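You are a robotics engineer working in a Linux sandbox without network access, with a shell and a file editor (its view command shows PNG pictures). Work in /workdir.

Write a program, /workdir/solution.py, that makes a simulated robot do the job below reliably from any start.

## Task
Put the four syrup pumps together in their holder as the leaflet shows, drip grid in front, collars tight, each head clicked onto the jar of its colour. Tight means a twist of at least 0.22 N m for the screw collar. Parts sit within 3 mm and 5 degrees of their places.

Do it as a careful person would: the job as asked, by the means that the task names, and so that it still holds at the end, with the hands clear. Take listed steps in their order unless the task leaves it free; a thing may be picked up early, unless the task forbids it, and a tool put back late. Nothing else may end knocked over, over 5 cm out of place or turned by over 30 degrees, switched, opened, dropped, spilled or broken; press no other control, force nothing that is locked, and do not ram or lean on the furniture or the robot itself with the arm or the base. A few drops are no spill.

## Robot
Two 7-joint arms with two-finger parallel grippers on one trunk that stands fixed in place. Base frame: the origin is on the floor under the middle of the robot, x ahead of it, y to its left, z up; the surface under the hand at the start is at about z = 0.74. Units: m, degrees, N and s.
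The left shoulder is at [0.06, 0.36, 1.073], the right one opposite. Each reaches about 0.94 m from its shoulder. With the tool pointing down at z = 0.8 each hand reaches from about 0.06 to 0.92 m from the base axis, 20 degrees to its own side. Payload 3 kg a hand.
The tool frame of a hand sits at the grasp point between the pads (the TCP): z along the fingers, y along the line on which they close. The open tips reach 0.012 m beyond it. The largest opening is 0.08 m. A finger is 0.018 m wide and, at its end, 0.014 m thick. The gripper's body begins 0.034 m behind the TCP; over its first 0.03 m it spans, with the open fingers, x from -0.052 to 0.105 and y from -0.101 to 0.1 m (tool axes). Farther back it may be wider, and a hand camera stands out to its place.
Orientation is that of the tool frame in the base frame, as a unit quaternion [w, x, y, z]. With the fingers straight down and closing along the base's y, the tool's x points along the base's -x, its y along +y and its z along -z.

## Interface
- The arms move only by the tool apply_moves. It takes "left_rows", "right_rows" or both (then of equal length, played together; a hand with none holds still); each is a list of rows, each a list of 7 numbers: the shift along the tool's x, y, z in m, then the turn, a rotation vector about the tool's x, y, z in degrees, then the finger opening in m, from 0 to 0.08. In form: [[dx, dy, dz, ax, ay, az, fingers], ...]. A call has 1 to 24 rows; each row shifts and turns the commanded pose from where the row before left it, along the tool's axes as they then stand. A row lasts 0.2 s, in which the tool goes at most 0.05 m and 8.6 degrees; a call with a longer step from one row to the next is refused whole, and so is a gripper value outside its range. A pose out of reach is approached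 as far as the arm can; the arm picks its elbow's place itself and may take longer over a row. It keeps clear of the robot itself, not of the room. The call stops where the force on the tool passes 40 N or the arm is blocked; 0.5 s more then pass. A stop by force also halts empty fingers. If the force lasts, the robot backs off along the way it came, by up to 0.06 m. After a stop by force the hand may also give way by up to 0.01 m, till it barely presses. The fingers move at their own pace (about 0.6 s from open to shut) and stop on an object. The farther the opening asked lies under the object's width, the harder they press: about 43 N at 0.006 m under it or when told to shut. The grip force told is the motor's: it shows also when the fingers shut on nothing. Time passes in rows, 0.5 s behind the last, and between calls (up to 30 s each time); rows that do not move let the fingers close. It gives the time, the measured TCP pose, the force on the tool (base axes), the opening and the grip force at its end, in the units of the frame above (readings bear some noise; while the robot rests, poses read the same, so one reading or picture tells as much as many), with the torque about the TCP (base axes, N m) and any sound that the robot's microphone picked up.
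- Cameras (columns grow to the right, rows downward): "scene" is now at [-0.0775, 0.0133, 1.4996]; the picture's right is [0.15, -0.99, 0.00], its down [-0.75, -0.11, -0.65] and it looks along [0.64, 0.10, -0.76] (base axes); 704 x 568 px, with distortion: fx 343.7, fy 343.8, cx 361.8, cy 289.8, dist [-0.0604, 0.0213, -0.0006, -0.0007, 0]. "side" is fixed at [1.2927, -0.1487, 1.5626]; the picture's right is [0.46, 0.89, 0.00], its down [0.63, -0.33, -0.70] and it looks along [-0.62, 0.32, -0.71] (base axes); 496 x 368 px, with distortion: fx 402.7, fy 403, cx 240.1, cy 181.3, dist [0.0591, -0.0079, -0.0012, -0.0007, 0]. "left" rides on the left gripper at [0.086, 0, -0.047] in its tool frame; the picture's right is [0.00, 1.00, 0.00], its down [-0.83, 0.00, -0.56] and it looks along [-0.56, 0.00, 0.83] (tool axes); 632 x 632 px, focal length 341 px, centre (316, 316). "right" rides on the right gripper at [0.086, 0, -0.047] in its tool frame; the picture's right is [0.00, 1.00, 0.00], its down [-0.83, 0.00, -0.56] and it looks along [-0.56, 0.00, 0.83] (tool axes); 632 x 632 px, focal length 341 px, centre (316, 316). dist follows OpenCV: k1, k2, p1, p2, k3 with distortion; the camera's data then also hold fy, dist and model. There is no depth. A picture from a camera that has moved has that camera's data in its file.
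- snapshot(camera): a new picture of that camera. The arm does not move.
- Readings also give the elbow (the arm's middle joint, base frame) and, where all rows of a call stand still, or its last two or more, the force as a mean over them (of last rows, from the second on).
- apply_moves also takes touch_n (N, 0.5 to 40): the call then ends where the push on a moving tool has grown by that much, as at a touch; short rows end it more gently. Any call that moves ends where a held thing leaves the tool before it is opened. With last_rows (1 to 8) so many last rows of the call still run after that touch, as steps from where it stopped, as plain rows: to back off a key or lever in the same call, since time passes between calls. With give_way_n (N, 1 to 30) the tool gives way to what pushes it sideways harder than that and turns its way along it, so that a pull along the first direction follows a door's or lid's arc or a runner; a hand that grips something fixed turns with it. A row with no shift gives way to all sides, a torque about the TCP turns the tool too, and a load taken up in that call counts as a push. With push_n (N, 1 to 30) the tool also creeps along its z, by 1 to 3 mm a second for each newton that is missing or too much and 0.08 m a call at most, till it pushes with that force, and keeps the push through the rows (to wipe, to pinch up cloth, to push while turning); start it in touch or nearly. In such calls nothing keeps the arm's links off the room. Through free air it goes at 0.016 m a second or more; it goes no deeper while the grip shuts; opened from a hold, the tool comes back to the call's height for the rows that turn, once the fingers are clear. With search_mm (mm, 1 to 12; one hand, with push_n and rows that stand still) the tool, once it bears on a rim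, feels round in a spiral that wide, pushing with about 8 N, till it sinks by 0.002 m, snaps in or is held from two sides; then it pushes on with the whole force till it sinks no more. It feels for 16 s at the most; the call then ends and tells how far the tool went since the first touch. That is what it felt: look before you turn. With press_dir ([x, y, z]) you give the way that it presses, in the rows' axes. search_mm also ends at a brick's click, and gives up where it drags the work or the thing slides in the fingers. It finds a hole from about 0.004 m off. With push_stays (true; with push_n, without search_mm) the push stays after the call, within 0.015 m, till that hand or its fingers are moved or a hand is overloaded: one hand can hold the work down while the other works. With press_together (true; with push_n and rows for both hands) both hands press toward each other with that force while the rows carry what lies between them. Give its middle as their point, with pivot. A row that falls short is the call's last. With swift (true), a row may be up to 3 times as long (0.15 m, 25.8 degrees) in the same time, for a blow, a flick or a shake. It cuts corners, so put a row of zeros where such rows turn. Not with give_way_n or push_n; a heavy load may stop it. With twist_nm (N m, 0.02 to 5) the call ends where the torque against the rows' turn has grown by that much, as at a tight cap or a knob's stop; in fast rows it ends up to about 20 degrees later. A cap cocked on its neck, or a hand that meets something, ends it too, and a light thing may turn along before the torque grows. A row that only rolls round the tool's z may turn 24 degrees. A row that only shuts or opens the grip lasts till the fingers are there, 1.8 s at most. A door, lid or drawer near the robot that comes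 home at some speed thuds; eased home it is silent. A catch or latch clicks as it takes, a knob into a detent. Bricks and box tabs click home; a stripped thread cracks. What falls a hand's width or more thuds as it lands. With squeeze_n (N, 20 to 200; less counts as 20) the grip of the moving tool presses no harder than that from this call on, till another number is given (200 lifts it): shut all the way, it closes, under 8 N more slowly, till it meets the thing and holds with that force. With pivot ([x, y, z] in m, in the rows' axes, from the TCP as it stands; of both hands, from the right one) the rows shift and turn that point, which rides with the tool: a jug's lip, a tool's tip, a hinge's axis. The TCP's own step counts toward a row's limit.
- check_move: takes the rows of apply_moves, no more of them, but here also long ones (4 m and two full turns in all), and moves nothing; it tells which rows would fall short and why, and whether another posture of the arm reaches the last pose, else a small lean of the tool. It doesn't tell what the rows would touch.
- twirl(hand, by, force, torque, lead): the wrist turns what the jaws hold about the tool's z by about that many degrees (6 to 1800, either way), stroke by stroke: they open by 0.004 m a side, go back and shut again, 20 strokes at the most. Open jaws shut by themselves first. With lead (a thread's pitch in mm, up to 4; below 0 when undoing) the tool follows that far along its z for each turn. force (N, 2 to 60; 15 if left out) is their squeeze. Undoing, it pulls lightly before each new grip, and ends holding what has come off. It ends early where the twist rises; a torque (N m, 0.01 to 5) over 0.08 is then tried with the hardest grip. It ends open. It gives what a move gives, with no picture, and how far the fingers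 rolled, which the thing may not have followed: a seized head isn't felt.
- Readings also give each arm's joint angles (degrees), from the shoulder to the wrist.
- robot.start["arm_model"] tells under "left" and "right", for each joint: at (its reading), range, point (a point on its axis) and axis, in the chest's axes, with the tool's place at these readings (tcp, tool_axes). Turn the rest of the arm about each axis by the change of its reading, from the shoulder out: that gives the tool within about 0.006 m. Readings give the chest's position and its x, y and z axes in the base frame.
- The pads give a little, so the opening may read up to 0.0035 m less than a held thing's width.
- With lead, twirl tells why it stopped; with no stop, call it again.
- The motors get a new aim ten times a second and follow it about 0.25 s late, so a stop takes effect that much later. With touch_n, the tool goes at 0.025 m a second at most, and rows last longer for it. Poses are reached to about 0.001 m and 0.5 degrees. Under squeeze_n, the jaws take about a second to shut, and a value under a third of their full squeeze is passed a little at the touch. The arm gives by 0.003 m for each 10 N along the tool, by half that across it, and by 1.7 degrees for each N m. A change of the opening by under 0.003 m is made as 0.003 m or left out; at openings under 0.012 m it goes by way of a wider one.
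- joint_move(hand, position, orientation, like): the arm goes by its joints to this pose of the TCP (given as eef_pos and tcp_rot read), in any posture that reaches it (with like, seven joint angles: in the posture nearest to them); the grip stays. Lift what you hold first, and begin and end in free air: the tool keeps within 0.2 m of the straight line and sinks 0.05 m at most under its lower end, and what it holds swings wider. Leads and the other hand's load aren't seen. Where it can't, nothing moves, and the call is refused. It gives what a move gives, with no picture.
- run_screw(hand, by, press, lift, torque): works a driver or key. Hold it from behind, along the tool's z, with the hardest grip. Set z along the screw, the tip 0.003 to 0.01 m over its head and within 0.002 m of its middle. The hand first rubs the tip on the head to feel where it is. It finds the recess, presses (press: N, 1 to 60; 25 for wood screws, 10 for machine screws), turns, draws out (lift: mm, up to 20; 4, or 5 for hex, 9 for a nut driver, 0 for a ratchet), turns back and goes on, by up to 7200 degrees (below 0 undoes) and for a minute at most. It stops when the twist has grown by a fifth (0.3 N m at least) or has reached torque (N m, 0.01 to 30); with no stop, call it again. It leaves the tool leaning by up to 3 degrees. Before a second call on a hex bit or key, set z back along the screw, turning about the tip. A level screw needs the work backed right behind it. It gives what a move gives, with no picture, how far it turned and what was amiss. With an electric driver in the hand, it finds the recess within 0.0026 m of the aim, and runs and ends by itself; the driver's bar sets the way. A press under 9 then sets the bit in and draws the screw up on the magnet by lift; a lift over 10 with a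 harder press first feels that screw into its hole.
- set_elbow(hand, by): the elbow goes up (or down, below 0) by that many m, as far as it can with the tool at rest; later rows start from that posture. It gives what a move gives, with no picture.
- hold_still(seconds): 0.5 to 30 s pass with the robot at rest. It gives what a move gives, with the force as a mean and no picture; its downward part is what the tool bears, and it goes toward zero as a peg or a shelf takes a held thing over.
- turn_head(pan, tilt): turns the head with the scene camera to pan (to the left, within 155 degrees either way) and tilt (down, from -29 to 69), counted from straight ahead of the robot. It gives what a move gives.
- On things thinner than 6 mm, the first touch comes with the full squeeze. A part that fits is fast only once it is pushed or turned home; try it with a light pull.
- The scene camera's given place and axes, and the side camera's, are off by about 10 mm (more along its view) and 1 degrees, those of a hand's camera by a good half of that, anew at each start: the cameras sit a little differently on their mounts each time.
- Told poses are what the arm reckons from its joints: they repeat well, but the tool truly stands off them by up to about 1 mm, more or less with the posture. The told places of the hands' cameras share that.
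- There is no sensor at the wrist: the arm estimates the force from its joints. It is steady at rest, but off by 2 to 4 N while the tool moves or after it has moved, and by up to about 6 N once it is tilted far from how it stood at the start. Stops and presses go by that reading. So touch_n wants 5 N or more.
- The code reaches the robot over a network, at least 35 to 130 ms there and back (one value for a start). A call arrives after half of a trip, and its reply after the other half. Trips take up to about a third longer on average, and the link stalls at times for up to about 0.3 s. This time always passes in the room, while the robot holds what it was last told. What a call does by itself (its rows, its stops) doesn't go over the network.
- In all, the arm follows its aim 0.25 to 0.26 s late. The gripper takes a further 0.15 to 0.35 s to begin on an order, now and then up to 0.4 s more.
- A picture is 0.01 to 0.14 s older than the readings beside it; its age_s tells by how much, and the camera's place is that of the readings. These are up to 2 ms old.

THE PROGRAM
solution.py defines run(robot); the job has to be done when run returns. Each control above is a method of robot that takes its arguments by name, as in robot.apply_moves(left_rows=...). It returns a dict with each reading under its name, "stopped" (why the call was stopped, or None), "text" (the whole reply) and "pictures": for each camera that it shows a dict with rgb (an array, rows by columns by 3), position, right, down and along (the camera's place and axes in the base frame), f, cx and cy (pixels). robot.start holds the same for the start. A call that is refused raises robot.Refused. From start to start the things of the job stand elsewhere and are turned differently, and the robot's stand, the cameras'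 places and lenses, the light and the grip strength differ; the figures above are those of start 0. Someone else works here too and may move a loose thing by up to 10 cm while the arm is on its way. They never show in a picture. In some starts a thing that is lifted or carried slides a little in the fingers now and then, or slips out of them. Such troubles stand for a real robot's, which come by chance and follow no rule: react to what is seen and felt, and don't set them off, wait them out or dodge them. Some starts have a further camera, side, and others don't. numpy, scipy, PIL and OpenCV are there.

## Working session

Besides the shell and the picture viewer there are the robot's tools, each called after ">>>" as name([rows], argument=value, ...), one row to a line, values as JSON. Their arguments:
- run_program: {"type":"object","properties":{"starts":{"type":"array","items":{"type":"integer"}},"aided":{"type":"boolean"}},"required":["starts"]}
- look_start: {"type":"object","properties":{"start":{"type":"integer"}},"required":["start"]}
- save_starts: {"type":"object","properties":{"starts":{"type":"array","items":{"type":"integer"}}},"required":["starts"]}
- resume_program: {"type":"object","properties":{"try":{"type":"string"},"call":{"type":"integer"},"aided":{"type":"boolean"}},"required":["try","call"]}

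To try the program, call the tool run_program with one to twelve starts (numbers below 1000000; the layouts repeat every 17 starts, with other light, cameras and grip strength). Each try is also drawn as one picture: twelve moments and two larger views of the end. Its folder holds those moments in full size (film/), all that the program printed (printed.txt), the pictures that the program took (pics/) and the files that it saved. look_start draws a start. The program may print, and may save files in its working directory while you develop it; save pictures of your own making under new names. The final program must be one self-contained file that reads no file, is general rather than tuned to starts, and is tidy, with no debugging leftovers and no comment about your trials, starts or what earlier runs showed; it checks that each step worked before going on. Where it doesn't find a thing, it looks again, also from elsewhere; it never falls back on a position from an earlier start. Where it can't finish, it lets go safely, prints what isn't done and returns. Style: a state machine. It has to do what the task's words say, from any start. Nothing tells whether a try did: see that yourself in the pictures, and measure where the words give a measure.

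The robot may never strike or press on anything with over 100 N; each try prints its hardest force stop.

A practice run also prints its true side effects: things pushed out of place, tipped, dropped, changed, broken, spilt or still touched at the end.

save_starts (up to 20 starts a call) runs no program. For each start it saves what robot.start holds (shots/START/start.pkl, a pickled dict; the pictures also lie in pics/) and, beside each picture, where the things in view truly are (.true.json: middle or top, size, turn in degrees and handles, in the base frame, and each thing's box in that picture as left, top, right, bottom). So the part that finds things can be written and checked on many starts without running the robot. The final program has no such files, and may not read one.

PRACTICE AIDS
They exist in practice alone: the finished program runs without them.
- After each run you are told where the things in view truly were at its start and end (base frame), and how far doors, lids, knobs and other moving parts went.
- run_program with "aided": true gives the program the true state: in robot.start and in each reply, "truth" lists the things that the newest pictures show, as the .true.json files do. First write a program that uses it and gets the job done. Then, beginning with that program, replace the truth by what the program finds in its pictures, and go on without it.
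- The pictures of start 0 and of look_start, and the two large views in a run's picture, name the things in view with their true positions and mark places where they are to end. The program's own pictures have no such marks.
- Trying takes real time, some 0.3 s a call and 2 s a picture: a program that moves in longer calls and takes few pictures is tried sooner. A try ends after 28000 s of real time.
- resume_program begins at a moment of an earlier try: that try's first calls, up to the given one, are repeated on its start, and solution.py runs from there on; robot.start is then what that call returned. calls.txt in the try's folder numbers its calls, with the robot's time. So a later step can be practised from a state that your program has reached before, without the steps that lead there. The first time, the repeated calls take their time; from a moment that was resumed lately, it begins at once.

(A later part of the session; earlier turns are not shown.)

```bash
cd /workdir; cat src/d_search.py src/f_rig.py
```

```text
# ---------------------------------------------------------------- finding things

CELL = 0.004
FIXTURES = ("holder", "leaflet", "stand")
LEAST_QUALITY = {"holder": 0.35, "leaflet": 0.35, "stand": 0.4, "grid": 0.45, "jar": 0.36, "body": 0.52, "collar": 0.52,
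                 "head": 0.45}
LYING = make_pose((0, 0, 0.0133)) @ turn(Y, 83)  # a pump body rests on its tube's tip and its flange
ON_SIDE = {"jar": [shift(z=JAR_HALF) @ turn(Y, 90)], "grid": [shift(z=0.025) @ turn(Y, 90)],
           "collar": [shift(z=0.022) @ turn(Y, 90)], "head": [shift(z=0.016) @ turn(X, side) for side in (90, -90)]}
ON_TOP = {"collar": [shift(z=COLLAR_TOP) @ turn(X, 180)], "head": [shift(z=HEAD_TOP) @ turn(X, 180)]}
ANCHORS = {"holder": (0.036, POCKETS["red"], BLOCK_TOP), "leaflet": (-0.003, 0, 0.008), "stand": (0, 0, 0.09),
           "grid": (0, 0, 0.01), "jar": (0, 0, 0.074), "body": (0, 0, 0), "collar": (0, 0, 0.01),
           "head": (0, 0, 0.014)}  # a point of each kind that is sure to show its colour


def probes(thing):
    """Points of a thing, by colour, that should show that colour, and points round it that should not."""
    if thing.kind == "holder":
        return {colour: (np.array([(0.036, y + dy, BLOCK_TOP) for dy in np.arange(-0.026, 0.027, 0.0065)]),
                         np.array([(0.036 + dx, y + dy, BLOCK_TOP) for dx, dy in
                                   ((0, -0.035), (0, 0.035), (0.012, -0.02), (0.012, 0), (0.012, 0.02))]))
                for colour, y in POCKETS.items()}
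    if thing.kind == "leaflet":
        def rim(inset):
            along = [(y, inset) for y in np.arange(-0.2, 0.21, 0.02)]
            along += [(side * (0.21 - inset), up) for side in (-1, 1) for up in np.arange(0.01, 0.16, 0.015)]
            return np.array([(-0.5 * up if up > 0 else -up, y, max(0.003 + 0.866 * up, 0.002)) for y, up in along])
        return {"white": (rim(0.006), rim(-0.01))}
    return {thing.shape.solids[0].colour: (thing.shape.scatter(0.0015, 1), thing.shape.scatter(-0.012, -0.005))}


def rests(kind, tumbled):
    """The ways in which a kind of thing may lie on the table, at every heading."""
    ways = ON_SIDE.get(kind, []) + ON_TOP.get(kind, []) if tumbled else [np.eye(4)]
    step = {"holder": 2, "grid": 3, "leaflet": 3, "stand": 5}.get(kind, 10)
    return [turn(Z, yaw) @ way for way in ways for yaw in range(0, 360, step)
            if yaw < {"collar": 1, "jar": 90, "stand": 90, "grid": 180}.get(kind, 360) or 1 < lean(way) < 179]


def attitudes(kind):
    """Every way in which a kind of thing may be turned."""
    step = 8 if kind == "body" else 22
    rolls = {"jar": range(0, 90, step), "head": range(0, 360, step), "grid": range(0, 180, step)}.get(kind, [0])
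    return [turn(Z, yaw) @ turn(Y, tilt) @ turn(Z, roll) for tilt in range(0, 181, step) for roll in rolls
            for yaw in np.arange(0, 360, step / max(math.sin(math.radians(tilt)), 0.01))]


class Volume:
    """Cells of the space over the table, with the number of views that see each colour there."""

    def __init__(self, views, low, high, known):
        self.corner = np.array([*low, TABLE_Z + CELL / 2])
        self.size = tuple(np.ceil((np.array([*high, TABLE_Z + 0.18]) - self.corner) / CELL).astype(int))
        counts = np.zeros((len(LABELS), *self.size), np.uint8)
        for view in views:
            labels = view.labels(known)
            for level in range(self.size[2]):
                seen = view.flatten(labels, self.corner + level * CELL * Z, self.size[:2])
                counts[..., level] += seen == np.arange(len(LABELS))[:, None, None]
        self.counts = dict(zip(LABELS, counts))
        self.seen = len(views) - self.counts["unseen"]
        self.filled, self.taken = np.zeros((2, *self.size), bool)  # by known things; by them or off the table
        for thing in known:
            self.take(thing)

    def take(self, thing):
        """Marks the cells that a thing fills."""
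        corners = (apply(thing.pose, thing.shape.corners) - self.corner) / CELL
        low, high = (np.clip(end, 0, self.size).astype(int) for end in (corners.min(0) - 1, corners.max(0) + 2))
        cells = np.indices(high - low).reshape(3, -1).T + low
        inside = thing.shape.depth(apply(inverse(thing.pose), self.corner + CELL * cells)) > -0.002
        self.filled[tuple(cells[inside].T)] = self.taken[tuple(cells[inside].T)] = True

    def table_outline(self):
        """The edge of the largest stretch of wood, as a polygon."""
        wood = ndimage.binary_opening(self.counts["wood"][..., 0] > 0.6 * self.seen[..., 0], iterations=4)
        stretches = ndimage.label(wood)[0]
        cells = np.argwhere(stretches == np.bincount(stretches[wood], minlength=1).argmax())
        return cv2.convexHull((self.corner[:2] + CELL * cells).astype(np.float32))

    def keep_within(self, polygon):
        inside = np.zeros(self.size[:2], np.uint8)
        cv2.fillConvexPoly(inside, np.rint((polygon - self.corner[:2]) / CELL).astype(np.int32)[..., ::-1].copy(), 1)
        self.taken[~ndimage.binary_erosion(inside, iterations=6, border_value=1)] = True

    def share(self, colour, labelled):
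        """Wood behind a cell proves it empty.  Anything else may only have stood in the way, most
        of all a coloured thing in front of a low cell."""
        own, wood = self.counts[colour].astype(np.float32), self.counts["wood"]
        rest = self.seen - own - wood - np.float32(0.8 * labelled) * self.counts["white"]
        rest[..., :10] -= np.float32(0.8) * sum(self.counts[other][..., :10] for other in HUES if other != colour)
        return (255 * own / (own + np.float32(1.5) * wood + 0.5 * rest + 0.4) * ~self.taken).astype(np.uint8)

    def anchors(self, thing, share, height):
        """The cells that show a thing's colour best; with no height given, those that stand out
        most from their surroundings and are near something to lie on."""
        strength = ndimage.uniform_filter(share, 2 if thing.kind in ("holder", "leaflet") else 3).astype(np.float32)
        if height is None:
            around, room = (ndimage.uniform_filter(grid.astype(np.float32), (25, 25, 1)) for grid in (share, ~self.taken))
            ground = np.maximum.accumulate(self.filled * np.arange(self.size[2], dtype=np.int8), axis=2)
            above = CELL * (np.arange(self.size[2], dtype=np.int8) - ndimage.maximum_filter(ground, (9, 9, 1)))
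            strength -= around / (room + 0.01) + 900 * np.maximum(above.astype(np.float32) - 0.03, 0)
            strength *= strength > 0.85 * ndimage.maximum_filter(strength, 5)
        else:
            strength *= np.arange(self.size[2]) == int(height / CELL)
        cells = np.argwhere(strength > 50)
        return cells[np.argsort(strength[tuple(cells.T)])[-(4000 if height is None else 8000):]]

    def search(self, thing, ways, resting, most):
        """The different poses at which the cells agree best with a thing."""
        marks = probes(thing)
        shares = {colour: self.share(colour, thing.kind == "jar") for colour in marks}
        colour, anchor = next(iter(marks)), np.array(ANCHORS[thing.kind])
        turns = np.array(ways)[:, :3, :3].transpose(0, 2, 1)
        groups = [(key, sign, np.rint((points - anchor) @ turns / CELL).astype(int))
                  for key in marks for sign, points in zip((1, -1), marks[key])]
        border = np.max([abs(offsets).max((0, 1)) for _, _, offsets in groups], axis=0)
        padded = {key: np.pad(share, np.c_[border, border]) for key, share in shares.items()}
        strides, found = np.array(padded[colour].strides), []
        heights = np.array([round(apply(way, anchor)[2], 4) * resting for way in ways])
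        for height in set(heights):
            cells = self.anchors(thing, shares[colour], height if resting else None)
            index, numbers = (cells + border) @ strides, np.flatnonzero(heights == height)
            scores = np.array([sum(sign * padded[key].ravel()[index[:, None] + offsets[number] @ strides].mean(1)
                                   for key, sign, offsets in groups) for number in numbers]) / (255 * len(marks))
            for cell, score, number in zip(cells, scores.max(0), numbers[scores.argmax(0)]):
                place, rotation = self.corner + CELL * cell, ways[number][:3, :3]
                place[2] = TABLE_Z + height if resting else place[2]
                found.append((score, make_pose(place - rotation @ anchor, rotation)))
        best, places = [], np.zeros((0, 3))
        for score, pose in sorted(found, key=lambda entry: -entry[0]):
            if score < 0.12 or len(best) == most:
                break
            if (np.linalg.norm(places - pose[:3, 3], axis=1) > (0.025 if thing.kind in ("body", "collar") else 0.012)).all():
                best.append(pose)
                places = np.vstack([places, pose[:3, 3]])
        return best


def freedom(thing, pose):
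    """How a fit may move a thing: only over the table where it stands on it, else in every way."""
    if thing.kind != "body" and lean(pose) < 3 and abs(pose[2, 3] - TABLE_Z) < 0.002:
        return 0.01, 0.01, 0, 0, 0, 10 * (thing.kind != "collar")
    return 0.01, 0.01, 0.01, 10, 10, 10


def look_alikes(thing):
    """Changes of a thing's pose that leave much of its outline where it is."""
    if thing.kind == "body":
        return ([shift(z=along) @ turn(X, flip) for along in np.arange(-0.03, 0.031, 0.01) for flip in (0, 180)]
                + [shift(z=end) @ turn(axis, 5) @ shift(z=-end) for end in (-0.07, 0.05) for axis in (X, Y, -X, -Y)])
    return [turn(Z, yaw) for yaw in {"head": range(0, 360, 12), "jar": range(0, 90, 15)}.get(thing.kind, [0])]


def refine(thing, pose, views, known):
    """The best fit at a rough pose or at a pose that looks like it."""
    spans, free = (0.008, 0.005, 0.003, 0.002), freedom(thing, pose)
    wide = (0.02, 0.012) if thing.kind in ("leaflet", "grid", "jar") else ()
    best = fit_outline(thing, pose, views, known, free, wide + spans)
    for _ in range(4):
        if not (0.3 < best.quality < 0.75 or thing.kind == "head"):
            break
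        tries = [fit_outline(thing, best.pose @ change, views, known, free, spans[1:2]) for change in look_alikes(thing)]
        fit = fit_outline(thing, max(tries, key=quality_of).pose, views, known, free, spans[1:])
        best, gain = max(best, fit, key=quality_of), fit.quality - best.quality
        if gain < 0.02:
            break
    return best


def quality_of(fit):
    return fit.quality


def overlap(a, b):
    """How deep two things would lie in each other."""
    if np.linalg.norm(a.middle - b.middle) > a.shape.radius + b.shape.radius:
        return -math.inf
    return max(two.shape.depth(apply(inverse(two.pose) @ one.pose, np.vstack([one.shape.cloud, one.shape.middle]))).max()
               for one, two in ((a, b), (b, a)))


def supported(thing, others):
    """Whether a thing lies on the table or touches one of the others."""
    lowest = apply(thing.pose, thing.shape.corners)[:, 2].min() - TABLE_Z
    return lowest > -0.005 and (lowest < 0.005 or any(overlap(thing, other) > -0.005 for other in others))


def sure(thing, fit):
    """Whether a fit is so good that no other is worth looking for."""
    return fit.quality > (0.48 if thing.kind == "jar" else 0.7)


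def find(volume, name, wanted, views, known):
    """The poses of up to so many things of a name.  It looks for them upright, then tumbled,
    then lying anyhow, and trusts each of these less than the one before."""
    thing, fits, found = Thing(name), [], []
    searches = [(rests(thing.kind, False), True), (rests(thing.kind, True), True), (attitudes(thing.kind), False)]
    searches = searches[:1] if thing.kind in FIXTURES else searches[2:] if thing.kind == "body" else searches

    def apart(pose, others):
        return len(others) < wanted and all(overlap(Thing(name, pose), Thing(name, other.pose)) < 0.003 for other in others)

    for doubt, (ways, resting) in enumerate(searches):
        for pose in volume.search(thing, ways, resting, 6 * wanted):
            if apart(pose, [fit for fit in found if fit.quality > 0.75]):
                fit = refine(thing, pose, views, known)
                if supported(Thing(name, fit.pose), known):
                    fits.append(replace(fit, quality=fit.quality - 0.05 * doubt))
                found = []
                for fit in sorted(fits, key=quality_of, reverse=True):
                    found += [fit] * apart(fit.pose, found)
        if len(found) == wanted and sure(thing, found[-1]):
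            break
    return [fit for fit in found if fit.quality > LEAST_QUALITY[thing.kind]]


# ---------------------------------------------------------------- the robot

MOST_ROWS = 24
EMPTY, LOADED, SLOW = (0.045, 8.0), (0.03, 6.0), (0.01, 3.0)  # how far a row goes and turns
GIVE = 0.00025  # how far the arm yields to a newton
OVERHEAD_Z = 1.10
SURVEY = ((0.46, 0.48, 1.08, 0, -15), (0.46, 0.17, 1.08, 0, -15), (0.68, 0.15, 1.08, 0, -10), (0.68, 0.48, 1.08, 0, -10),
          (0.74, 0.40, 1.08, -80, 0), (0.76, 0.33, 1.08, -170, 0), (0.72, 0.17, 1.06, -120, -5), (0.58, 0.17, 1.06, -60, 0),
          (0.55, 0.30, 1.08, 30, 0))  # the left hand's place, yaw and pitch; the right hand mirrors them
PARK = (0.58, 0.56, 1.13, 0, 0)


class Trouble(Exception):
    """A step did not work."""


def mirrored(hand, x, y, z, yaw, pitch):
    side = 1 if hand == "left" else -1
    return downward((x, side * y, z), side * yaw, pitch)


def paced(poses, step, degrees):
    """Runs of row poses along a way.  Each fits into one call and begins and ends gently."""
    marks = np.cumsum([0] + [max(distance(a, b) / step, angle(a, b) / degrees, 1e-6) for a, b in itertools.pairwise(poses)])
    runs = math.ceil(marks[-1] / (MOST_ROWS - 2))
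    rows = np.arange(math.ceil(marks[-1] / runs + 1.5))
    speeds = np.minimum(1, np.minimum((rows + 1) / 2, (len(rows) - rows) / 3))
    for run in range(runs):
        places = np.interp((run + np.cumsum(speeds) / speeds.sum()) * marks[-1] / runs, marks, range(len(poses)))
        firsts = np.minimum(places.astype(int), len(poses) - 2)
        yield [blend(poses[first], poses[first + 1], [place - first])[0] for place, first in zip(places, firsts)]


class Rig:
    """The two hands and their cameras.  Rows are steps from the commanded pose, so that is kept."""

    def __init__(self, robot):
        self.robot, self.readings, self.mounts = robot, robot.start, {}
        self.commanded = {hand: self.pose(hand) for hand in HANDS}
        self.fingers = {hand: self.opening(hand) for hand in HANDS}

    def pose(self, hand):
        rotation = Rotation.from_quat(np.roll(self.readings[f"{hand}_tcp_rot"], -1))
        return make_pose(self.readings[f"{hand}_eef_pos"], rotation.as_matrix())

    def opening(self, hand):
        return float(np.clip(self.readings[f"{hand}_opening"], 0, 0.08))

    def told(self, words):
        return words in self.readings["text"]

    def call(self, control, **arguments):
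        try:
            self.readings = getattr(self.robot, control)(**arguments)
        except self.robot.Refused as refusal:
            raise Trouble(f"{control} was refused: {refusal}") from refusal

    def sync(self, hand):
        self.commanded[hand] = self.pose(hand)

    def play(self, runs, **options):
        """One call that leads each hand through its poses.  Tells whether a touch ended it."""
        rows, count = {}, max(map(len, runs.values()))
        for hand, poses in runs.items():
            poses = [self.commanded[hand], *poses, *[poses[-1]] * (count - len(poses))]
            steps = [inverse(a) @ b for a, b in itertools.pairwise(poses)]
            rows[f"{hand}_rows"] = [[*step[:3, 3].tolist(), *Rotation.from_matrix(step[:3, :3]).as_rotvec(True).tolist(),
                                     float(self.fingers[hand])] for step in steps]
        self.call("apply_moves", **rows, **options)
        stopped = self.readings["stopped"]
        for hand, poses in runs.items():
            self.commanded[hand] = self.pose(hand) if stopped else poses[-1]
        if stopped and not ("touch_n" in options and "the force on the tool" in stopped):
            raise Trouble(f"the hand was stopped: {stopped}")
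        return bool(stopped)

    def follow(self, hand, poses, pace):
        """Leads a hand along a way through free air."""
        for way in (poses, poses[-1:]):
            if not alike(self.commanded[hand], self.pose(hand), 0.0015, 0.7):
                self.sync(hand)
            for run in paced([self.commanded[hand], *way], *pace):
                self.play({hand: run})
            if alike(self.pose(hand), poses[-1], 0.005, 3):
                return
            if not alike(self.pose(hand), poses[-1], 0.02, 8):
                break
        if not alike(self.pose(hand), poses[-1], 0.008, 4):
            raise Trouble(f"the {hand} hand fell short")

    def push(self, hand, poses, step, **options):
        """Leads a hand through poses in short rows.  Tells whether a touch ended that."""
        rows = []
        for a, b in itertools.pairwise([self.commanded[hand], *poses]):
            count = math.ceil(max(distance(a, b) / step, angle(a, b) / 2, 1))
            rows += list(blend(a, b, np.arange(1, count + 1) / count))
        return any(self.play({hand: rows[first:first + MOST_ROWS]}, **options) for first in range(0, len(rows), MOST_ROWS))

    def grip(self, hand, opening):
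        self.fingers[hand] = min(opening, 0.08)
        self.play({hand: [self.commanded[hand]]})

    def press(self, hand, force):
        """Presses straight down, then takes the load off the arm.  Tells whether something clicked."""
        down = (-self.pose(hand)[2, :3]).tolist()
        self.call("apply_moves", **{f"{hand}_rows": [[0] * 6 + [float(self.fingers[hand])]] * 6}, push_n=force, press_dir=down)
        clicked = self.told("snap")
        self.sync(hand)
        self.play({hand: [shift(z=GIVE * max(0, self.readings[f"{hand}_force"][2])) @ self.commanded[hand]] * 2})
        self.sync(hand)
        return clicked

    def joints(self, hand):
        return np.radians(self.readings[f"{hand}_joint angles"])

    def raise_elbow(self, hand, by):
        self.call("set_elbow", hand=hand, by=float(by))
        self.sync(hand)

    def take_posture(self, hand, joints):
        """Brings an arm into another posture for the same pose of its hand."""
        with contextlib.suppress(Trouble):
            self.call("joint_move", hand=hand, position=self.readings[f"{hand}_eef_pos"],
                      orientation=self.readings[f"{hand}_tcp_rot"], like=np.degrees(joints).tolist())
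        self.sync(hand)

    def twirl(self, hand, degrees, lead, torque):
        """Turns a collar.  Tells how far the fingers rolled and whether the torque was reached."""
        self.call("twirl", hand=hand, by=degrees, force=15, torque=torque, lead=lead)
        self.sync(hand)
        self.fingers[hand] = self.opening(hand)
        return abs(self.readings["fingers rolled"]), self.told("rose to the torque")

    def look(self, *hands):
        self.call("hold_still", seconds=0.5)
        return [View(self.robot.snapshot(camera=hand)["pictures"][hand], hand, self.pose(hand), self.opening(hand), self.mounts)
                for hand in hands]

    def move_both(self, goals):
        ways = [list(paced([self.commanded[hand], goals[hand]], *EMPTY)) for hand in HANDS]
        for runs in itertools.zip_longest(*ways):
            self.play({hand: run for hand, run in zip(HANDS, runs) if run})

    def survey(self, offset):
        """Views of the whole table from overhead; the offset moves them back and outward."""
        self.fingers, views = dict.fromkeys(HANDS, 0.08), []
        self.move_both({hand: shift(z=max(0, OVERHEAD_Z - self.pose(hand)[2, 3])) @ self.pose(hand) for hand in HANDS})
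        for x, y, *rest in SURVEY:
            for hand in HANDS:
                self.sync(hand)
            self.move_both({hand: mirrored(hand, x - offset, y + offset, *rest) for hand in HANDS})
            views += self.look(*HANDS)
        return views
```

```bash
cd /workdir/dev; cat instr.py; cat mk.py; cat lg.sh lg2.sh; cat st.py; cat vw.py
```

```text
# ================= development instrumentation
import pickle as _pk, time as _tm, base64 as _b64, zlib as _zl
np.set_printoptions(precision=4, suppress=True, linewidth=200)
MAXS=5; MAXT=2400
class _Dev: surveys=0; t0=_tm.time(); calls=0; log=open('log.txt','w'); views=[]; state=''; states={}; truth={}
def L(*a): print(_Dev.calls,*a,file=_Dev.log,flush=True)
class _Robot:
    def __init__(s,r): s._r=r; s.start=r.start; s.Refused=r.Refused
    def __getattr__(s,n):
        f=getattr(s._r,n)
        def g(**k):
            r=f(**k); _Dev.calls+=1
            if n=='snapshot':
                p=dict(r['pictures'][k['camera']]); p['rgb']=cv2.imencode('.jpg',p['rgb'],[cv2.IMWRITE_JPEG_QUALITY,97,cv2.IMWRITE_JPEG_SAMPLING_FACTOR,cv2.IMWRITE_JPEG_SAMPLING_FACTOR_444])[1]
                j=_Dev.job; h=k['camera']
                _pk.dump(dict(call=_Dev.calls,state=_Dev.state,hand=h,pic=p,tool=j.rig.pose(h),opening=j.rig.opening(h),truth=r.get('truth'),mounts=dict(j.rig.mounts),
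                   things=[(t.name,t.pose) for t in j.things],thing=j.things.index(j.move.thing) if j.move else None,grasp=j.move.grasp.pose if j.move and j.move.grasp else None),_Dev.vf); _Dev.vf.flush()
                _Dev.truth=r.get('truth')
            elif n not in('hold_still','check_move'):
                hs=[h for h in HANDS if h+'_rows' in k or k.get('hand')==h]
                if len(hs)==1:
                    h=hs[0]; heard=[l[:70] for l in r['text'].split('\n') if l.startswith(('heard','fingers rolled','note','short')) or 'stopped' in l and 'None' not in l]
                    L('   ',n[:5],h[0],len(k.get(h+'_rows',[])),'T%s'%k.get('touch_n','') if 'touch_n' in k else '',r[h+'_eef_pos'],r[h+'_force'],r[h+'_opening'],[round(a) for a in r[h+'_joint angles']],*heard)
            return r
        return g
def _tp(t):
    n=t['name']; c=np.array(t['centre']); yaw=t['yaw']; COL={'straw':'red','pinea':'yellow','mint ':'green','grape':'purple'}
    if 'jar' in n: return COL[n[:5]]+' jar',c
    if 'head' in n: return n.split()[0]+' head',c
    return next((k for k in ('collar','grid','body') if k in n),n),c
_fo=fit_outline
def fit_outline(thing,pose,views,others,freedom,*a,**k):
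    f=_fo(thing,pose,views,others,freedom,*a,**k)
    import sys; who=sys._getframe(1).f_code.co_name; who='check_load' if who.startswith('<') and sys._getframe(2).f_code.co_name=='check_load' else who
    if who in('sight','sits','check_load','aim') or who=='watch' and f.count>20 and f.quality<0.35:
        fr=k.get('frame'); fr=make_pose(apply(pose,thing.shape.middle)) if fr is None else fr; d=inverse(fr)@f.pose@inverse(pose)@fr
        m=apply(f.pose,thing.shape.middle); e=[c-m for n,c in map(_tp,_Dev.truth or []) if n==thing.name]
        L('  #',who,thing.name,'q%.2f n%d'%(f.quality,f.count),(d[:3,3]*1e3).round(1),Rotation.from_matrix(d[:3,:3]).as_rotvec(True).round(1),'err %s'%(min(e,key=np.linalg.norm)*1e3).round(1) if e else '')
    return f
_find=find
def find(volume,name,*a):
    r=_find(volume,name,*a); L('  # find',name,[(round(f.quality,2),*f.pose[:3,3].round(3).tolist(),round(lean(f.pose))) for f in r]); return r
def _wrap(name):
    f=getattr(Job,name)
    def g(s):
        _Dev.state=name; m=s.move; t0=_tm.process_time()
        d={k:v for k,v in s.__dict__.items() if k!='rig'}; d['rig']=(s.rig.mounts,s.rig.commanded,s.rig.fingers)
        _Dev.states[_Dev.calls,name]=_pk.dumps(_plain(d)); _pk.dump(_Dev.states,open('states.pkl','wb'))
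        L(name.upper(),'t%.0f'%s.rig.readings['time'],*([m.hand,m.thing.name] if m and name!='choose' else []))
        try: r=f(s)
        except Trouble as e: L('!!! TROUBLE',e); raise
        if name=='choose' and s.move:
            m=s.move; t=m.poses[0]; L('  plan',r.name,m.hand,m.thing.name,t[:3,3].round(3),'lean%.0f c%.1f'%(180-lean(t),m.cost),*([(m.grasp.pose[:3,3]*1e3).round(),'skew%.0f'%angle(m.grasp.swing,np.eye(4)),s.placing.seat,'c%.1f'%s.placing.cost] if s.placing else []),'cpu%.0f'%(_tm.process_time()-t0))
        _Dev.surveys+=name=='survey'
        if _Dev.surveys>=MAXS and name=='survey' or _tm.time()-_Dev.t0>MAXT or STOP and STOP(s,name,r): print('dev stop'); return State.END
        return r
    setattr(Job,name,g)
def _plain(o,memo=None):
    memo={} if memo is None else memo
    if id(o) in memo: return memo[id(o)]
    if isinstance(o,(Thing,Move,Grasp,Arm)):
        r=memo[id(o)]={'__c':type(o).__name__}; r.update({k:_plain(v,memo) for k,v in o.__dict__.items()}); return r
    if isinstance(o,dict): return {'__d':[(_plain(k,memo),_plain(v,memo)) for k,v in o.items()]}
    if isinstance(o,set): return {'__s':[_plain(v,memo) for v in o]}
    if isinstance(o,(list,tuple)): return type(o)(_plain(v,memo) for v in o)
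    return o
def _unplain(o,memo):
    if isinstance(o,dict):
        if id(o) in memo: return memo[id(o)]
        if '__c' in o:
            r=memo[id(o)]=object.__new__(globals()[o['__c']]); r.__dict__.update({k:_unplain(v,memo) for k,v in o.items() if k!='__c'}); return r
        if '__s' in o: return {_unplain(v,memo) for v in o['__s']}
        return {_unplain(k,memo):_unplain(v,memo) for k,v in o['__d']}
    if isinstance(o,(list,tuple)): return type(o)(_unplain(v,memo) for v in o)
    return o
for _s in State:
    if _s is not State.END: _wrap(_s.name.lower())
STOP=None; RESUME=None; HOOK=None
def run(robot):
    robot=_Robot(robot); _Dev.vf=open('views.pkl','wb'); t0=_tm.time()
    if RESUME:
        _Dev.calls,first,blob=RESUME; j=_Dev.job=object.__new__(Job); d=_unplain(_pk.loads(_zl.decompress(_b64.b64decode(blob))),{})
        if 'left_eef_pos' not in robot.start: robot.start=robot._r.hold_still(seconds=0.5); _Dev.calls+=1
        mounts,cmd,fing=d.pop('rig'); j.__dict__.update(d); j.rig=Rig(robot); j.rig.mounts,j.rig.commanded,j.rig.fingers=mounts,cmd,fing
        sv=j.survey
        def once(): del j.survey; return State[first.upper()]
        j.survey=once
    else: j=_Dev.job=Job(robot)
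    if HOOK: HOOK(j)
    try: j.run()
    except Exception:
        import traceback; L(traceback.format_exc()); print('CRASH',traceback.format_exc()[-250:])
    print('calls',_Dev.calls,'t %.0f real %.0f cpu %.0f'%(j.rig.readings['time'],_tm.time()-t0,_tm.process_time()))
# mk.py [clean] | [run call state] [extra.py]
import sys,glob,pickle,base64,zlib
src=''.join(open(f).read() for f in sorted(glob.glob('/workdir/src/?_*.py'))); a=sys.argv[1:]
if a[:1]!=['clean']:
    src+=open('/workdir/dev/instr.py').read()
    if a and a[0][0].isdigit():
        r,_,st=a[0].partition('.'); d=glob.glob('/workdir/runs/%03d_start%s'%(int(r),st or '*'))[0]; S=pickle.load(open(d+'/states.pkl','rb'))
        src+='RESUME=(%d,%r,%r)\n'%(int(a[1]),a[2],base64.b64encode(zlib.compress(S[int(a[1]),a[2]])).decode()); a=a[3:]; print(d)
    for f in a: src+=open(f).read() if f.endswith('.py') else f+'\n'
open('/workdir/solution.py','w').write(src); compile(src,'s','exec')
#!/bin/bash
# lg.sh run from to [all]
f=$(ls -d /workdir/runs/$(printf %03d ${1%%.*})_start$( [[ $1 == *.* ]] && echo ${1##*.} || echo "*"))/log.txt
if [ -n "$4" ]; then awk -v a=$2 -v b=$3 '$1>=a && $1<=b' $f | cut -c1-${4}; else awk -v a=${2:-0} -v b=${3:-99999} '$1>=a && $1<=b' $f | grep -v "^[0-9]*     [at]\|# find\|CHOOSE\|CARRY\| PICK t\|RELEASE\| AIM " | cut -c1-130; fi
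#!/bin/bash
# compact full log without joints
./lg.sh $1 $2 $3 400 | sed -E 's/\[[-0-9]+(, [-0-9]+){6}\]//; s/ +/ /g; s/stopped in row ([0-9]+).*hand\): /STOP\1 /; s/apply //; s/the force on the tool changed.*//' | cut -c1-${4:-120}
from vw import *
_s=open('/workdir/dev/instr.py').read(); exec(_s[_s.index('def _unplain'):_s.index('for _s in State')])
np.set_printoptions(precision=4,suppress=True,linewidth=170)
def state(run,call,name):
    r,_,st=str(run).partition('.'); d=glob.glob('/workdir/runs/%03d_start%s'%(int(r),st or '*'))[0]
    S=pickle.load(open(d+'/states.pkl','rb')); j=object.__new__(Job); D=_unplain(pickle.loads(S[call,name]),{})
    j.rig=object.__new__(Rig); j.rig.mounts,j.rig.commanded,j.rig.fingers=D.pop('rig'); j.rig.pose=lambda h:j.rig.commanded[h]; j.__dict__.update(D); return j
from off import *
def records(run):
    r,_,st=str(run).partition('.'); f=open(glob.glob('/workdir/runs/%03d_start%s'%(int(r),st or '*'))[0]+'/views.pkl','rb'); out=[]
    while True:
        try: out.append(pickle.load(f))
        except EOFError: return out
def view(r):
    p=dict(r['pic']); p['rgb']=cv2.imdecode(p['rgb'],1); return View(p,r['hand'],r['tool'],r['opening'],r['mounts'])
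def things(r):
    K=[Thing(n,p) for n,p in r['things']]; t=K[r['thing']] if r['thing'] is not None else None
    if t is not None and r['grasp'] is not None and r['opening']<0.06 and r['state'] in('aim','pick','carry') and r['tool'][2,3]>0 and held(r,t): t.pose=r['tool']@inverse(r['grasp'])
    return [k for k in K if k.pose is not None],t
def held(r,t): return r['state']=='aim' or r['opening']<{'body':0.0235,'jar':0.058,'collar':0.046,'head':0.034,'grid':0.052}[t.kind] and (t.kind!='body' or abs(r['opening']-0.0254)>0.002 and abs(r['opening']-0.017)>0.002)
if __name__=='__main__':
    R={r['call']:r for r in records(sys.argv[1])}; ims=[]; crop='c' in sys.argv; raw='r' in sys.argv
    for c in [int(a) for a in sys.argv[2:] if a.isdigit()]:
        r=R[c]; v=view(r); K,t=things(r)
        im=overlay(v,[] if raw else K,2,(t.middle,200)) if crop else cv2.resize(overlay(v,[] if raw else K),(480,480),interpolation=cv2.INTER_AREA)
        im=np.ascontiguousarray(im); cv2.putText(im,str(c),(4,18),0,.6,(255,255,0),2); ims.append(im)
    sheet(ims,3)
```

```bash
cd /workdir/dev; ./lg2.sh 028.8 85 175 170
```

```text
./lg.sh: line 3: printf: 028: invalid octal number
awk: fatal: cannot open file `/workdir/runs/002_start8/log.txt' for reading: No such file or directory
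```

```bash
cd /workdir/dev; ./lg2.sh 28.8 85 175 150; for s in 1 9 10 12 13 14 15; do echo == $s; grep -E "#.*grid|plan.*grid|SETTLE|TROUBLE.*grid" ../runs/028_start$s/log.txt | head -14 | cut -c1-150; done
```

```text
86 # sight body q0.96 n200 [-0.3 0. -0.7] [ 0.1 -0. -0.1] err [ 0.1 -0.1 0.5]
87 l 8 T8 [0.7239, 0.1656, 0.7833] [-0.3, 0.1, 1.8] 0.0168 
88 l 1 [0.7239, 0.1656, 0.7833] [-0.2, 0.2, 1.9] 0.0018 
89 l 5 [0.7238, 0.1668, 0.8132] [0.1, -1.8, -1.5] 0.0018 
91 # check_load body q0.94 n147 [-1. -0.2 0.1] [-0. 0.9 0.2] err [-0.1 -1.2 0. ]
91 # check_load body q0.96 n149 [-1.6 -0.3 -0.4] [0. 0.9 0.2] err [ 0.5 -1.1 0.5]
91 CARRY t156 left body
92 l 5 [0.7999, 0.1188, 0.804] [-1.8, 0.1, -0.7] 0.0018 
92 AIM t158 left body
93 l 2 [0.7999, 0.119, 0.8041] [-2.3, 0.1, -1.0] 0.0018 
95 # check_load body q0.94 n147 [-0.5 -0.1 -0.2] [-0. 0.5 -0. ] err [ 0.6 -1.2 0.8]
95 # check_load body q0.94 n149 [-0.9 -0.1 -0.6] [ 0. 0.4 -0. ] err [ 1. -1.1 1.2]
95 FIT t160 left body
96 l 14 T6 [0.802, 0.1182, 0.7791] [-0.8, 0.6, 4.4] 0.0018 
96 RELEASE t164 left body
97 l 1 [0.802, 0.1185, 0.7782] [-0.6, -0.7, 2.1] 0.0127 
98 l 13 [0.8021, 0.1225, 0.8903] [0.5, -0.7, -1.2] 0.0127 
100 # sight body q0.95 n200 [ 1.6 -0.7 -1. ] [ 0.2 0.1 -0. ] err [ 0.4 -0.3 0.6]
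100 CHOOSE t169
100 plan PICK right grid [0.537 0.047 0.765] lean0 c0.0 [ 0. 0. 25.] skew0 tray c1.7 cpu2
100 PICK t169 right grid
101 l 13 [0.6914, 0.3422, 1.0095] [0.2, -1.0, -0.6] 0.0127 
102 l 13 [0.5814, 0.5614, 1.1302] [0.6, -0.9, -1.6] 0.0127 
103 joint l 0 [0.5815, 0.5611, 1.1301] [0.5, -0.9, -1.5] 0.0127 
104 r 17 [0.5395, 0.0476, 0.891] [0.3, 0.4, 1.2] 0.064 
106 # sight grid q0.96 n91 [-0. -1. 0.] [ 0. 0. -0.2] err [0.7 1.6 0. ]
107 r 24 T8 [0.5375, 0.048, 0.8002] [0.3, 2.1, -0.6] 0.064 
108 r 1 T8 [0.5365, 0.0482, 0.7965] [-0.4, 2.0, -0.5] 0.064 
110 # sight grid q0.94 n85 [ 0.1 -1.3 0. ] [0. 0. 0.1] err [0.6 2.9 0. ]
111 r 8 T8 [0.5376, 0.0441, 0.7653] [-1.1, 1.9, 1.8] 0.064 
112 r 1 [0.5376, 0.0442, 0.765] [-0.8, 1.4, 1.3] 0.0497 
113 r 5 [0.5376, 0.044, 0.7953] [-0.1, 0.5, -1.7] 0.0497 
115 # check_load grid q0.92 n62 [-0. -0.1 -0.4] [-0.5 -0. 0.1] err [-0.5 4.1 0.3]
115 # check_load grid q0.85 n67 [ 0.1 -0.5 -1.4] [-1.5 -0.2 -0.2] err [-0.7 4.5 1.3]
115 CARRY t199 right grid
116 r 3 [0.5378, 0.0433, 0.8206] [0.5, 0.9, -1.4] 0.0497 
117 r 8 [0.7148, 0.0486, 0.8201] [-1.0, 0.1, -0.7] 0.0497 
118 r 2 [0.7156, 0.051, 0.815] [-1.7, 0.5, -1.1] 0.0497 
118 AIM t204 right grid
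119 r 2 [0.7157, 0.0509, 0.815] [-1.6, 0.5, -1.3] 0.0497 
121 # check_load grid q0.58 n75 [ 0. -0.4 -0.9] [-1.3 0. -0.2] err [0.3 4.5 1.4]
121 # check_load grid q0.72 n75 [ 0.1 -0.5 -2. ] [-1.8 -0. -0.1] err [0.2 4.7 2.4]
121 FIT t206 right grid
122 r 8 T8 [0.7155, 0.0505, 0.7887] [-1.3, 0.6, -0.6] 0.0497 
122 RELEASE t208 right grid
123 r 1 [0.7155, 0.0504, 0.7888] [-1.9, 0.7, -0.3] 0.0595 
124 r 12 [0.7155, 0.0503, 0.8895] [-1.4, 1.0, -0.2] 0.0595 
126 # sits grid q0.89 n89 [ 1.1 -0.2 -0.4] [-0.8 0.2 -0.7] err [-0.3 5. 4.4]
126 CHOOSE t213
126 plan SETTLE left grid [0.715 0.05 0.776] lean0 c0.0 cpu0
126 SETTLE t213 left grid
127 r 17 [0.5768, -0.5608, 1.1284] [-0.3, 2.6, -1.3] 0.0595 
128 l 15 [0.7148, 0.0503, 0.8896] [-0.8, 0.1, 1.5] 0.0398 
129 l 24 T8 [0.7153, 0.0502, 0.7967] [-1.7, -0.8, 0.8] 0.0398 
130 l 2 T8 [0.7152, 0.0505, 0.7885] [-1.4, 1.0, 2.6] 0.0398 
131 l 16 T6 [0.7156, 0.0501, 0.7802] [-0.6, -0.5, 1.1] 0.0398 STOP16 
132 l 20 [0.715, 0.052, 0.7802] [-0.8, -2.4, 5.4] 0.0395 
133 l 3 [0.7145, 0.0535, 0.7845] [0.2, -1.7, -2.2] 0.0398 
134 l 3 [0.7152, 0.0503, 0.7897] [-0.2, 0.6, -0.7] 0.0398 
135 l 1 T8 [0.7153, 0.0497, 0.7885] [-0.8, 1.4, 0.3] 0.0398 
136 l 16 T6 [0.7153, 0.0496, 0.78] [1.8, -0.1, 2.7] 0.0398 STOP13 
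137 l 24 [0.7155, 0.0478, 0.7796] [-3.0, -4.7, 4.9] 0.0393 
138 l 3 [0.7157, 0.0529, 0.7797] [0.0, -4.0, 4.0] 0.0395 
139 l 3 [0.7157, 0.0549, 0.7845] [-0.5, -0.9, -1.0] 0.0398 
140 l 3 [0.7155, 0.05, 0.7906] [-0.3, 0.1, -0.9] 0.0398 
141 l 1 T8 [0.7149, 0.0506, 0.7875] [-1.5, 0.1, 0.9] 0.0398 
142 l 16 T6 [0.7153, 0.0505, 0.7797] [-0.1, -1.0, 1.2] 0.0398 STOP14 
143 l 24 [0.7107, 0.042, 0.7797] [-1.3, 2.0, 6.7] 0.04 
144 l 16 [0.7153, 0.0564, 0.7799] [0.0, -2.7, 2.3] 0.0396 
145 l 3 [0.7145, 0.058, 0.7839] [0.3, -2.0, -1.4] 0.0398 
146 l 3 [0.7159, 0.0506, 0.7909] [-0.3, 1.2, -2.3] 0.0398 
147 l 1 T8 [0.7147, 0.0496, 0.7878] [-0.4, 0.1, 0.1] 0.0398 
148 l 16 T6 [0.7149, 0.0496, 0.7798] [0.8, -1.8, 2.1] 0.0398 STOP14 
148 !!! TROUBLE the grid does not go down into its tray
148 RECOVER t272 left grid
149 l 1 [0.7148, 0.0495, 0.78] [0.0, -2.0, 2.0] 0.0477 
150 l 13 [0.7141, 0.0496, 0.8905] [0.1, 0.0, -2.7] 0.0478 
150 SURVEY t276
151 l 15 [0.5808, 0.561, 1.129] [-1.1, -3.0, -0.1] 0.0478 
152 joint l 0 [0.5809, 0.5609, 1.129] [-1.5, -1.6, -1.4] 0.0478 
== 1
37   # find grid [(0.77, 0.8, 0.041, 0.74, 0)]
69   # watch grid q0.16 n39 [0. 0. 0.] [0. 0. 0.] err [0.6 0.1 0. ]
106   plan PICK left grid [0.8   0.041 0.767] lean20 c1.1 [ 0.  0. 27.] skew0 tray c2.7 cpu2
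112   # sight grid q0.74 n77 [0.3 0.8 0. ] [ 0.  0. -0.] err [ 0.3 -0.7  0. ]
115   # sight grid q0.61 n83 [0.1 0.3 0. ] [ 0.  0. -0.] err [ 0.2 -0.9  0. ]
120   # check_load grid q0.52 n70 [-0.   0.3 -1.1] [ 1.  -0.1  0.1] err [ 0.1 -1.4  0.1]
120   # check_load grid q0.58 n71 [ 0.1  0.8 -2.8] [ 1.7 -0.2 -0. ] err [-0.  -1.9  1.8]
126   # check_load grid q0.29 n70 [ 0.  -0.3 -0.1] [-0.8 -0.  -0.1] err [ 0.3 -1.3  0.9]
126   # check_load grid q0.47 n76 [ 0.   1.2 -3.7] [2.5 0.  0.1] err [ 0.3 -2.8  4.5]
129   # check_load grid q0.48 n76 [-0.  -0.  -0.2] [-0.1  0.   0. ] err [ 0.3 -3.2  4.5]
129   # check_load grid q0.46 n78 [-0.1  0.5 -1.4] [0.9 0.1 0. ] err [ 0.3 -3.7  5.7]
134   # sits grid q0.81 n75 [-0.7 -0.7 -0.3] [ 0.6 -0.3 -0.1] err [ 1.7 -3.1  4.3]
134   plan SETTLE left grid [ 0.634 -0.     0.776] lean0 c0.0 cpu0
134 SETTLE t234 left grid
== 9
37   # find grid [(0.72, 0.723, 0.162, 0.74, 0)]
119   # watch grid q0.33 n42 [0. 0. 0.] [0. 0. 0.] err [0.9 0.3 0. ]
138   plan SLIDE left grid [0.723 0.162 0.772] lean0 c2.8 cpu22
143   # sight grid q0.95 n67 [0.6 0.1 0. ] [ 0.  0. -0.] err [0.3 0.3 0. ]
146   # sight grid q1.00 n38 [-0.1 -0.   0. ] [0. 0. 0.] err [0.4 0.3 0. ]
152   plan PICK left grid [0.744 0.162 0.765] lean0 c1.3 [ 0.  0. 25.] skew0 tray c2.9 cpu3
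156   # sight grid q0.94 n93 [-0.6 -0.   0. ] [ 0.   0.  -0.4] err [0.5 0.7 0. ]
159   # sight grid q0.91 n89 [0.5 1.3 0. ] [0.  0.  0.1] err [ 0.1 -0.6  0. ]
164   # check_load grid q0.77 n59 [-0.1 -0.   0.1] [0.  0.1 0. ] err [-0.3 -0.7 -0.3]
164   # check_load grid q0.86 n65 [-0.1  0.5 -1.6] [1.6 0.1 0.1] err [-0.3 -1.1  1.4]
170   # check_load grid q0.61 n67 [-0.1  0.1 -0.1] [ 0.2  0.1 -0.1] err [ 0.1 -1.   2.1]
170   # check_load grid q0.52 n76 [-0.1  0.9 -1.5] [1.4 0.1 0.1] err [ 0.1 -1.9  3.5]
175   # sits grid q0.54 n85 [ 2.  -0.5  2.1] [-2.2 -0.2 -1.5] err [-3.4 -1.4  1.9]
175   plan SETTLE right grid [0.584 0.15  0.776] lean0 c0.0 cpu0
== 10
37   # find grid [(0.79, 0.756, 0.149, 0.74, 0)]
62   plan SLIDE left grid [0.756 0.149 0.772] lean0 c8.4 cpu25
67   # sight grid q0.84 n118 [0.2 0.1 0. ] [0.  0.  0.2] err [-1.   0.9  0. ]
70   # sight grid q0.80 n72 [0.4 0.  0. ] [ 0.   0.  -0.1] err [-1.3  0.9  0. ]
76   plan SLIDE left grid [0.75  0.149 0.772] lean0 c10.0 cpu50
80   # sight grid q0.89 n118 [-0.   0.4  0. ] [0. 0. 0.] err [-0.7  0.1  0. ]
83   # sight grid q0.93 n72 [0.2 0.  0. ] [0.  0.  0.2] err [-0.9  0.1  0. ]
90   plan SLIDE left grid [0.751 0.103 0.772] lean0 c6.7 cpu24
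94   # sight grid q0.94 n118 [ 0.3 -0.6 -0. ] [0.  0.  0.1] err [-1.3  1.2  0. ]
97   # sight grid q0.76 n71 [ 0.4 -0.  -0. ] [0. 0. 0.] err [-1.7  1.2  0. ]
103   plan PICK right grid [0.748 0.043 0.762] lean10 c6.1 [ -0. -60.  22.] skew0 tray c7.3 cpu2
108   # sight grid q0.86 n113 [-0.1  0.   0. ] [ 0.   0.  -0.3] err [-1.  -0.3  0. ]
112   # sight grid q0.48 n97 [ 1.5 -0.4  0. ] [ 0.   0.  -0.6] err [-2.4  0.1  0. ]
112   plan PICK right grid [0.748 0.043 0.763] lean14 c6.7 [ -0. -60.  23.] skew0 tray c8.0 cpu3
== 12
37   # find grid [(0.8, 0.731, 0.115, 0.74, 0)]
61   plan SLIDE left grid [0.731 0.115 0.772] lean0 c2.2 cpu27
67   # sight grid q0.95 n118 [-0.   0.1  0. ] [ 0.   0.  -0.1] err [-0.7  1.9  0. ]
70   # sight grid q0.74 n71 [ 0.3 -0.   0. ] [ 0.   0.  -0.1] err [-1.   1.9  0. ]
76   plan PICK left grid [0.754 0.115 0.765] lean0 c0.0 [ 0.  0. 25.] skew0 tray c1.7 cpu2
80   # sight grid q0.89 n91 [-0.1  1.1  0. ] [0. 0. 0.] err [-0.3  0.4  0. ]
83   # sight grid q0.91 n87 [-0.1  0.9  0. ] [0.  0.  0.1] err [-0.2 -0.5  0. ]
88   # check_load grid q0.78 n60 [-0.1  0.  -0.3] [0.1 0.  0.1] err [-0.1 -0.5  0.5]
88   # check_load grid q0.87 n64 [-0.1  0.3 -1.2] [ 1.1  0.1 -0.1] err [-0.  -0.9  1.4]
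94   # check_load grid q0.72 n66 [-0.   0.2 -0.6] [ 0.6  0.  -0.1] err [-0.3 -0.5  2. ]
94   # check_load grid q0.80 n75 [-0.   1.1 -1.4] [1. 0. 0.] err [-0.3 -1.5  2.7]
99   # sits grid q0.70 n90 [ 3.6 -0.3  3. ] [-2.1  0.3 -0.4] err [-3.4 -0.3  1. ]
99   plan SETTLE right grid [0.585 0.149 0.776] lean0 c0.0 cpu0
99 SETTLE t201 right grid
== 13
37   # find grid [(0.8, 0.795, -0.01, 0.74, 0)]
126   plan PICK right grid [ 0.795 -0.01   0.767] lean20 c1.9 [ 0.  0. 27.] skew0 tray c3.8 cpu2
130   # sight grid q0.93 n77 [ 0.3 -1.9 -0. ] [0.  0.  0.1] err [-0.6  1.6  0. ]
133   # sight grid q0.64 n83 [ 0.7 -0.3  0. ] [ 0.   0.  -0.4] err [-1.2  1.9  0. ]
138   # check_load grid q0.78 n70 [ 0.1 -0.2 -0.1] [-0.6 -0.   0.2] err [-0.   2.1  0.3]
138   # check_load grid q0.65 n71 [-0.  -0.8 -0.7] [-1.8  0.1 -0. ] err [0.  2.7 1. ]
145   # check_load grid q0.77 n69 [ 0.1 -0.1  0. ] [-0.3 -0.1 -0.1] err [-0.1  2.2  1. ]
145   # check_load grid q0.67 n70 [ 0.  -1.2 -1.1] [-1.7 -0.   0.1] err [0.  3.3 2.2]
150   # sits grid q0.83 n77 [-1.5  0.   0.1] [-0.7 -0.1  0.5] err [-0.1  2.3  3.9]
150   plan SETTLE right grid [0.635 0.001 0.776] lean0 c0.0 cpu0
150 SETTLE t249 right grid
373   # sits grid q0.75 n891 [0.6 0.7 0. ] [0.  0.  0.1] err [ 0.2 -0.3  0. ]
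699   # sits grid q0.72 n844 [-0.1  0.   0. ] [0.  0.  0.1] err [ 0.3 -0.3  0. ]
== 14
37   # find grid [(0.77, 0.568, -0.082, 0.74, 0)]
83   plan SLIDE left grid [ 0.568 -0.082  0.772] lean0 c2.2 cpu27
90   # sight grid q0.91 n114 [ 0.1 -0.2  0. ] [0. 0. 0.] err [-0.9 -0.2  0. ]
93   # sight grid q0.87 n69 [-0.4 -0.   0. ] [0.  0.  0.1] err [-0.5 -0.1  0. ]
99   plan PICK left grid [ 0.546 -0.083  0.765] lean0 c0.0 [ 0.  0. 25.] skew0 tray c1.7 cpu3
104   # sight grid q0.94 n91 [-0.1  0.8  0. ] [0. 0. 0.] err [-0.6 -1.   0. ]
107   # sight grid q0.59 n87 [0.5 1.  0. ] [0.  0.  0.7] err [-1.1 -2.   0. ]
112   # check_load grid q0.77 n63 [-0.   0.5 -1.1] [ 1.9  0.1 -0. ] err [-0.8 -2.3  0.6]
112   # check_load grid q0.93 n64 [ 0.1  0.5 -2.3] [ 1.5 -0.  -0.1] err [-1.  -2.2  1.8]
118   # check_load grid q0.85 n63 [ 0.2 -0.   0.3] [ 0.  -0.2 -0. ] err [-0.6 -2.7  1.2]
118   # check_load grid q0.82 n64 [0.2 0.  0.5] [ 0.1 -0.1  0. ] err [-0.5 -2.7  0.9]
123   # sits grid q0.77 n89 [0.6 0.8 1.3] [ 1.5 -0.2 -0. ] err [-1.4 -4.4  2.7]
123   plan SETTLE right grid [ 0.716 -0.049  0.776] lean0 c0.0 cpu0
123 SETTLE t240 right grid
== 15
37   # find grid [(0.78, 0.801, 0.002, 0.74, 0)]
127   plan PICK left grid [0.801 0.002 0.765] lean11 c2.2 [ 0.  0. 25.] skew0 tray c3.3 cpu2
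131   # sight grid q0.77 n83 [0.  1.3 0. ] [ 0.   0.  -0.2] err [0.7 0.2 0. ]
134   # sight grid q0.87 n85 [0.1 0.9 0. ] [0. 0. 0.] err [ 0.7 -0.8  0. ]
139   # check_load grid q0.82 n74 [ 0.1  0.3 -0.4] [ 1.2 -0.1  0.1] err [ 0.7 -1.3  0.9]
139   # check_load grid q0.81 n74 [ 0.2 -0.4 -0.9] [ 1.1 -0.1  0.1] err [ 0.7 -0.6  1.4]
146   # check_load grid q0.61 n74 [ 0.1 -0.  -0.2] [-0.1 -0.  -0.2] err [ 0.9 -0.7  1.4]
146   # check_load grid q0.76 n73 [ 0.2  0.6 -1.1] [ 0.6 -0.1  0.1] err [ 0.7 -1.4  2.3]
151   # sits grid q0.87 n83 [ 0.1 -0.   1.1] [-2.6 -0.3  0.7] err [ 0.8 -1.   2.9]
151   plan SETTLE right grid [ 0.634 -0.001  0.776] lean0 c0.0 cpu0
151 SETTLE t258 right grid
174 !!! TROUBLE the grid does not go down into its tray
215   # find grid [(0.63, 0.632, -0.001, 0.747, 10)]
215   plan SLIDE right grid [ 0.638 -0.001  0.781] lean10 c3.0 cpu30
```

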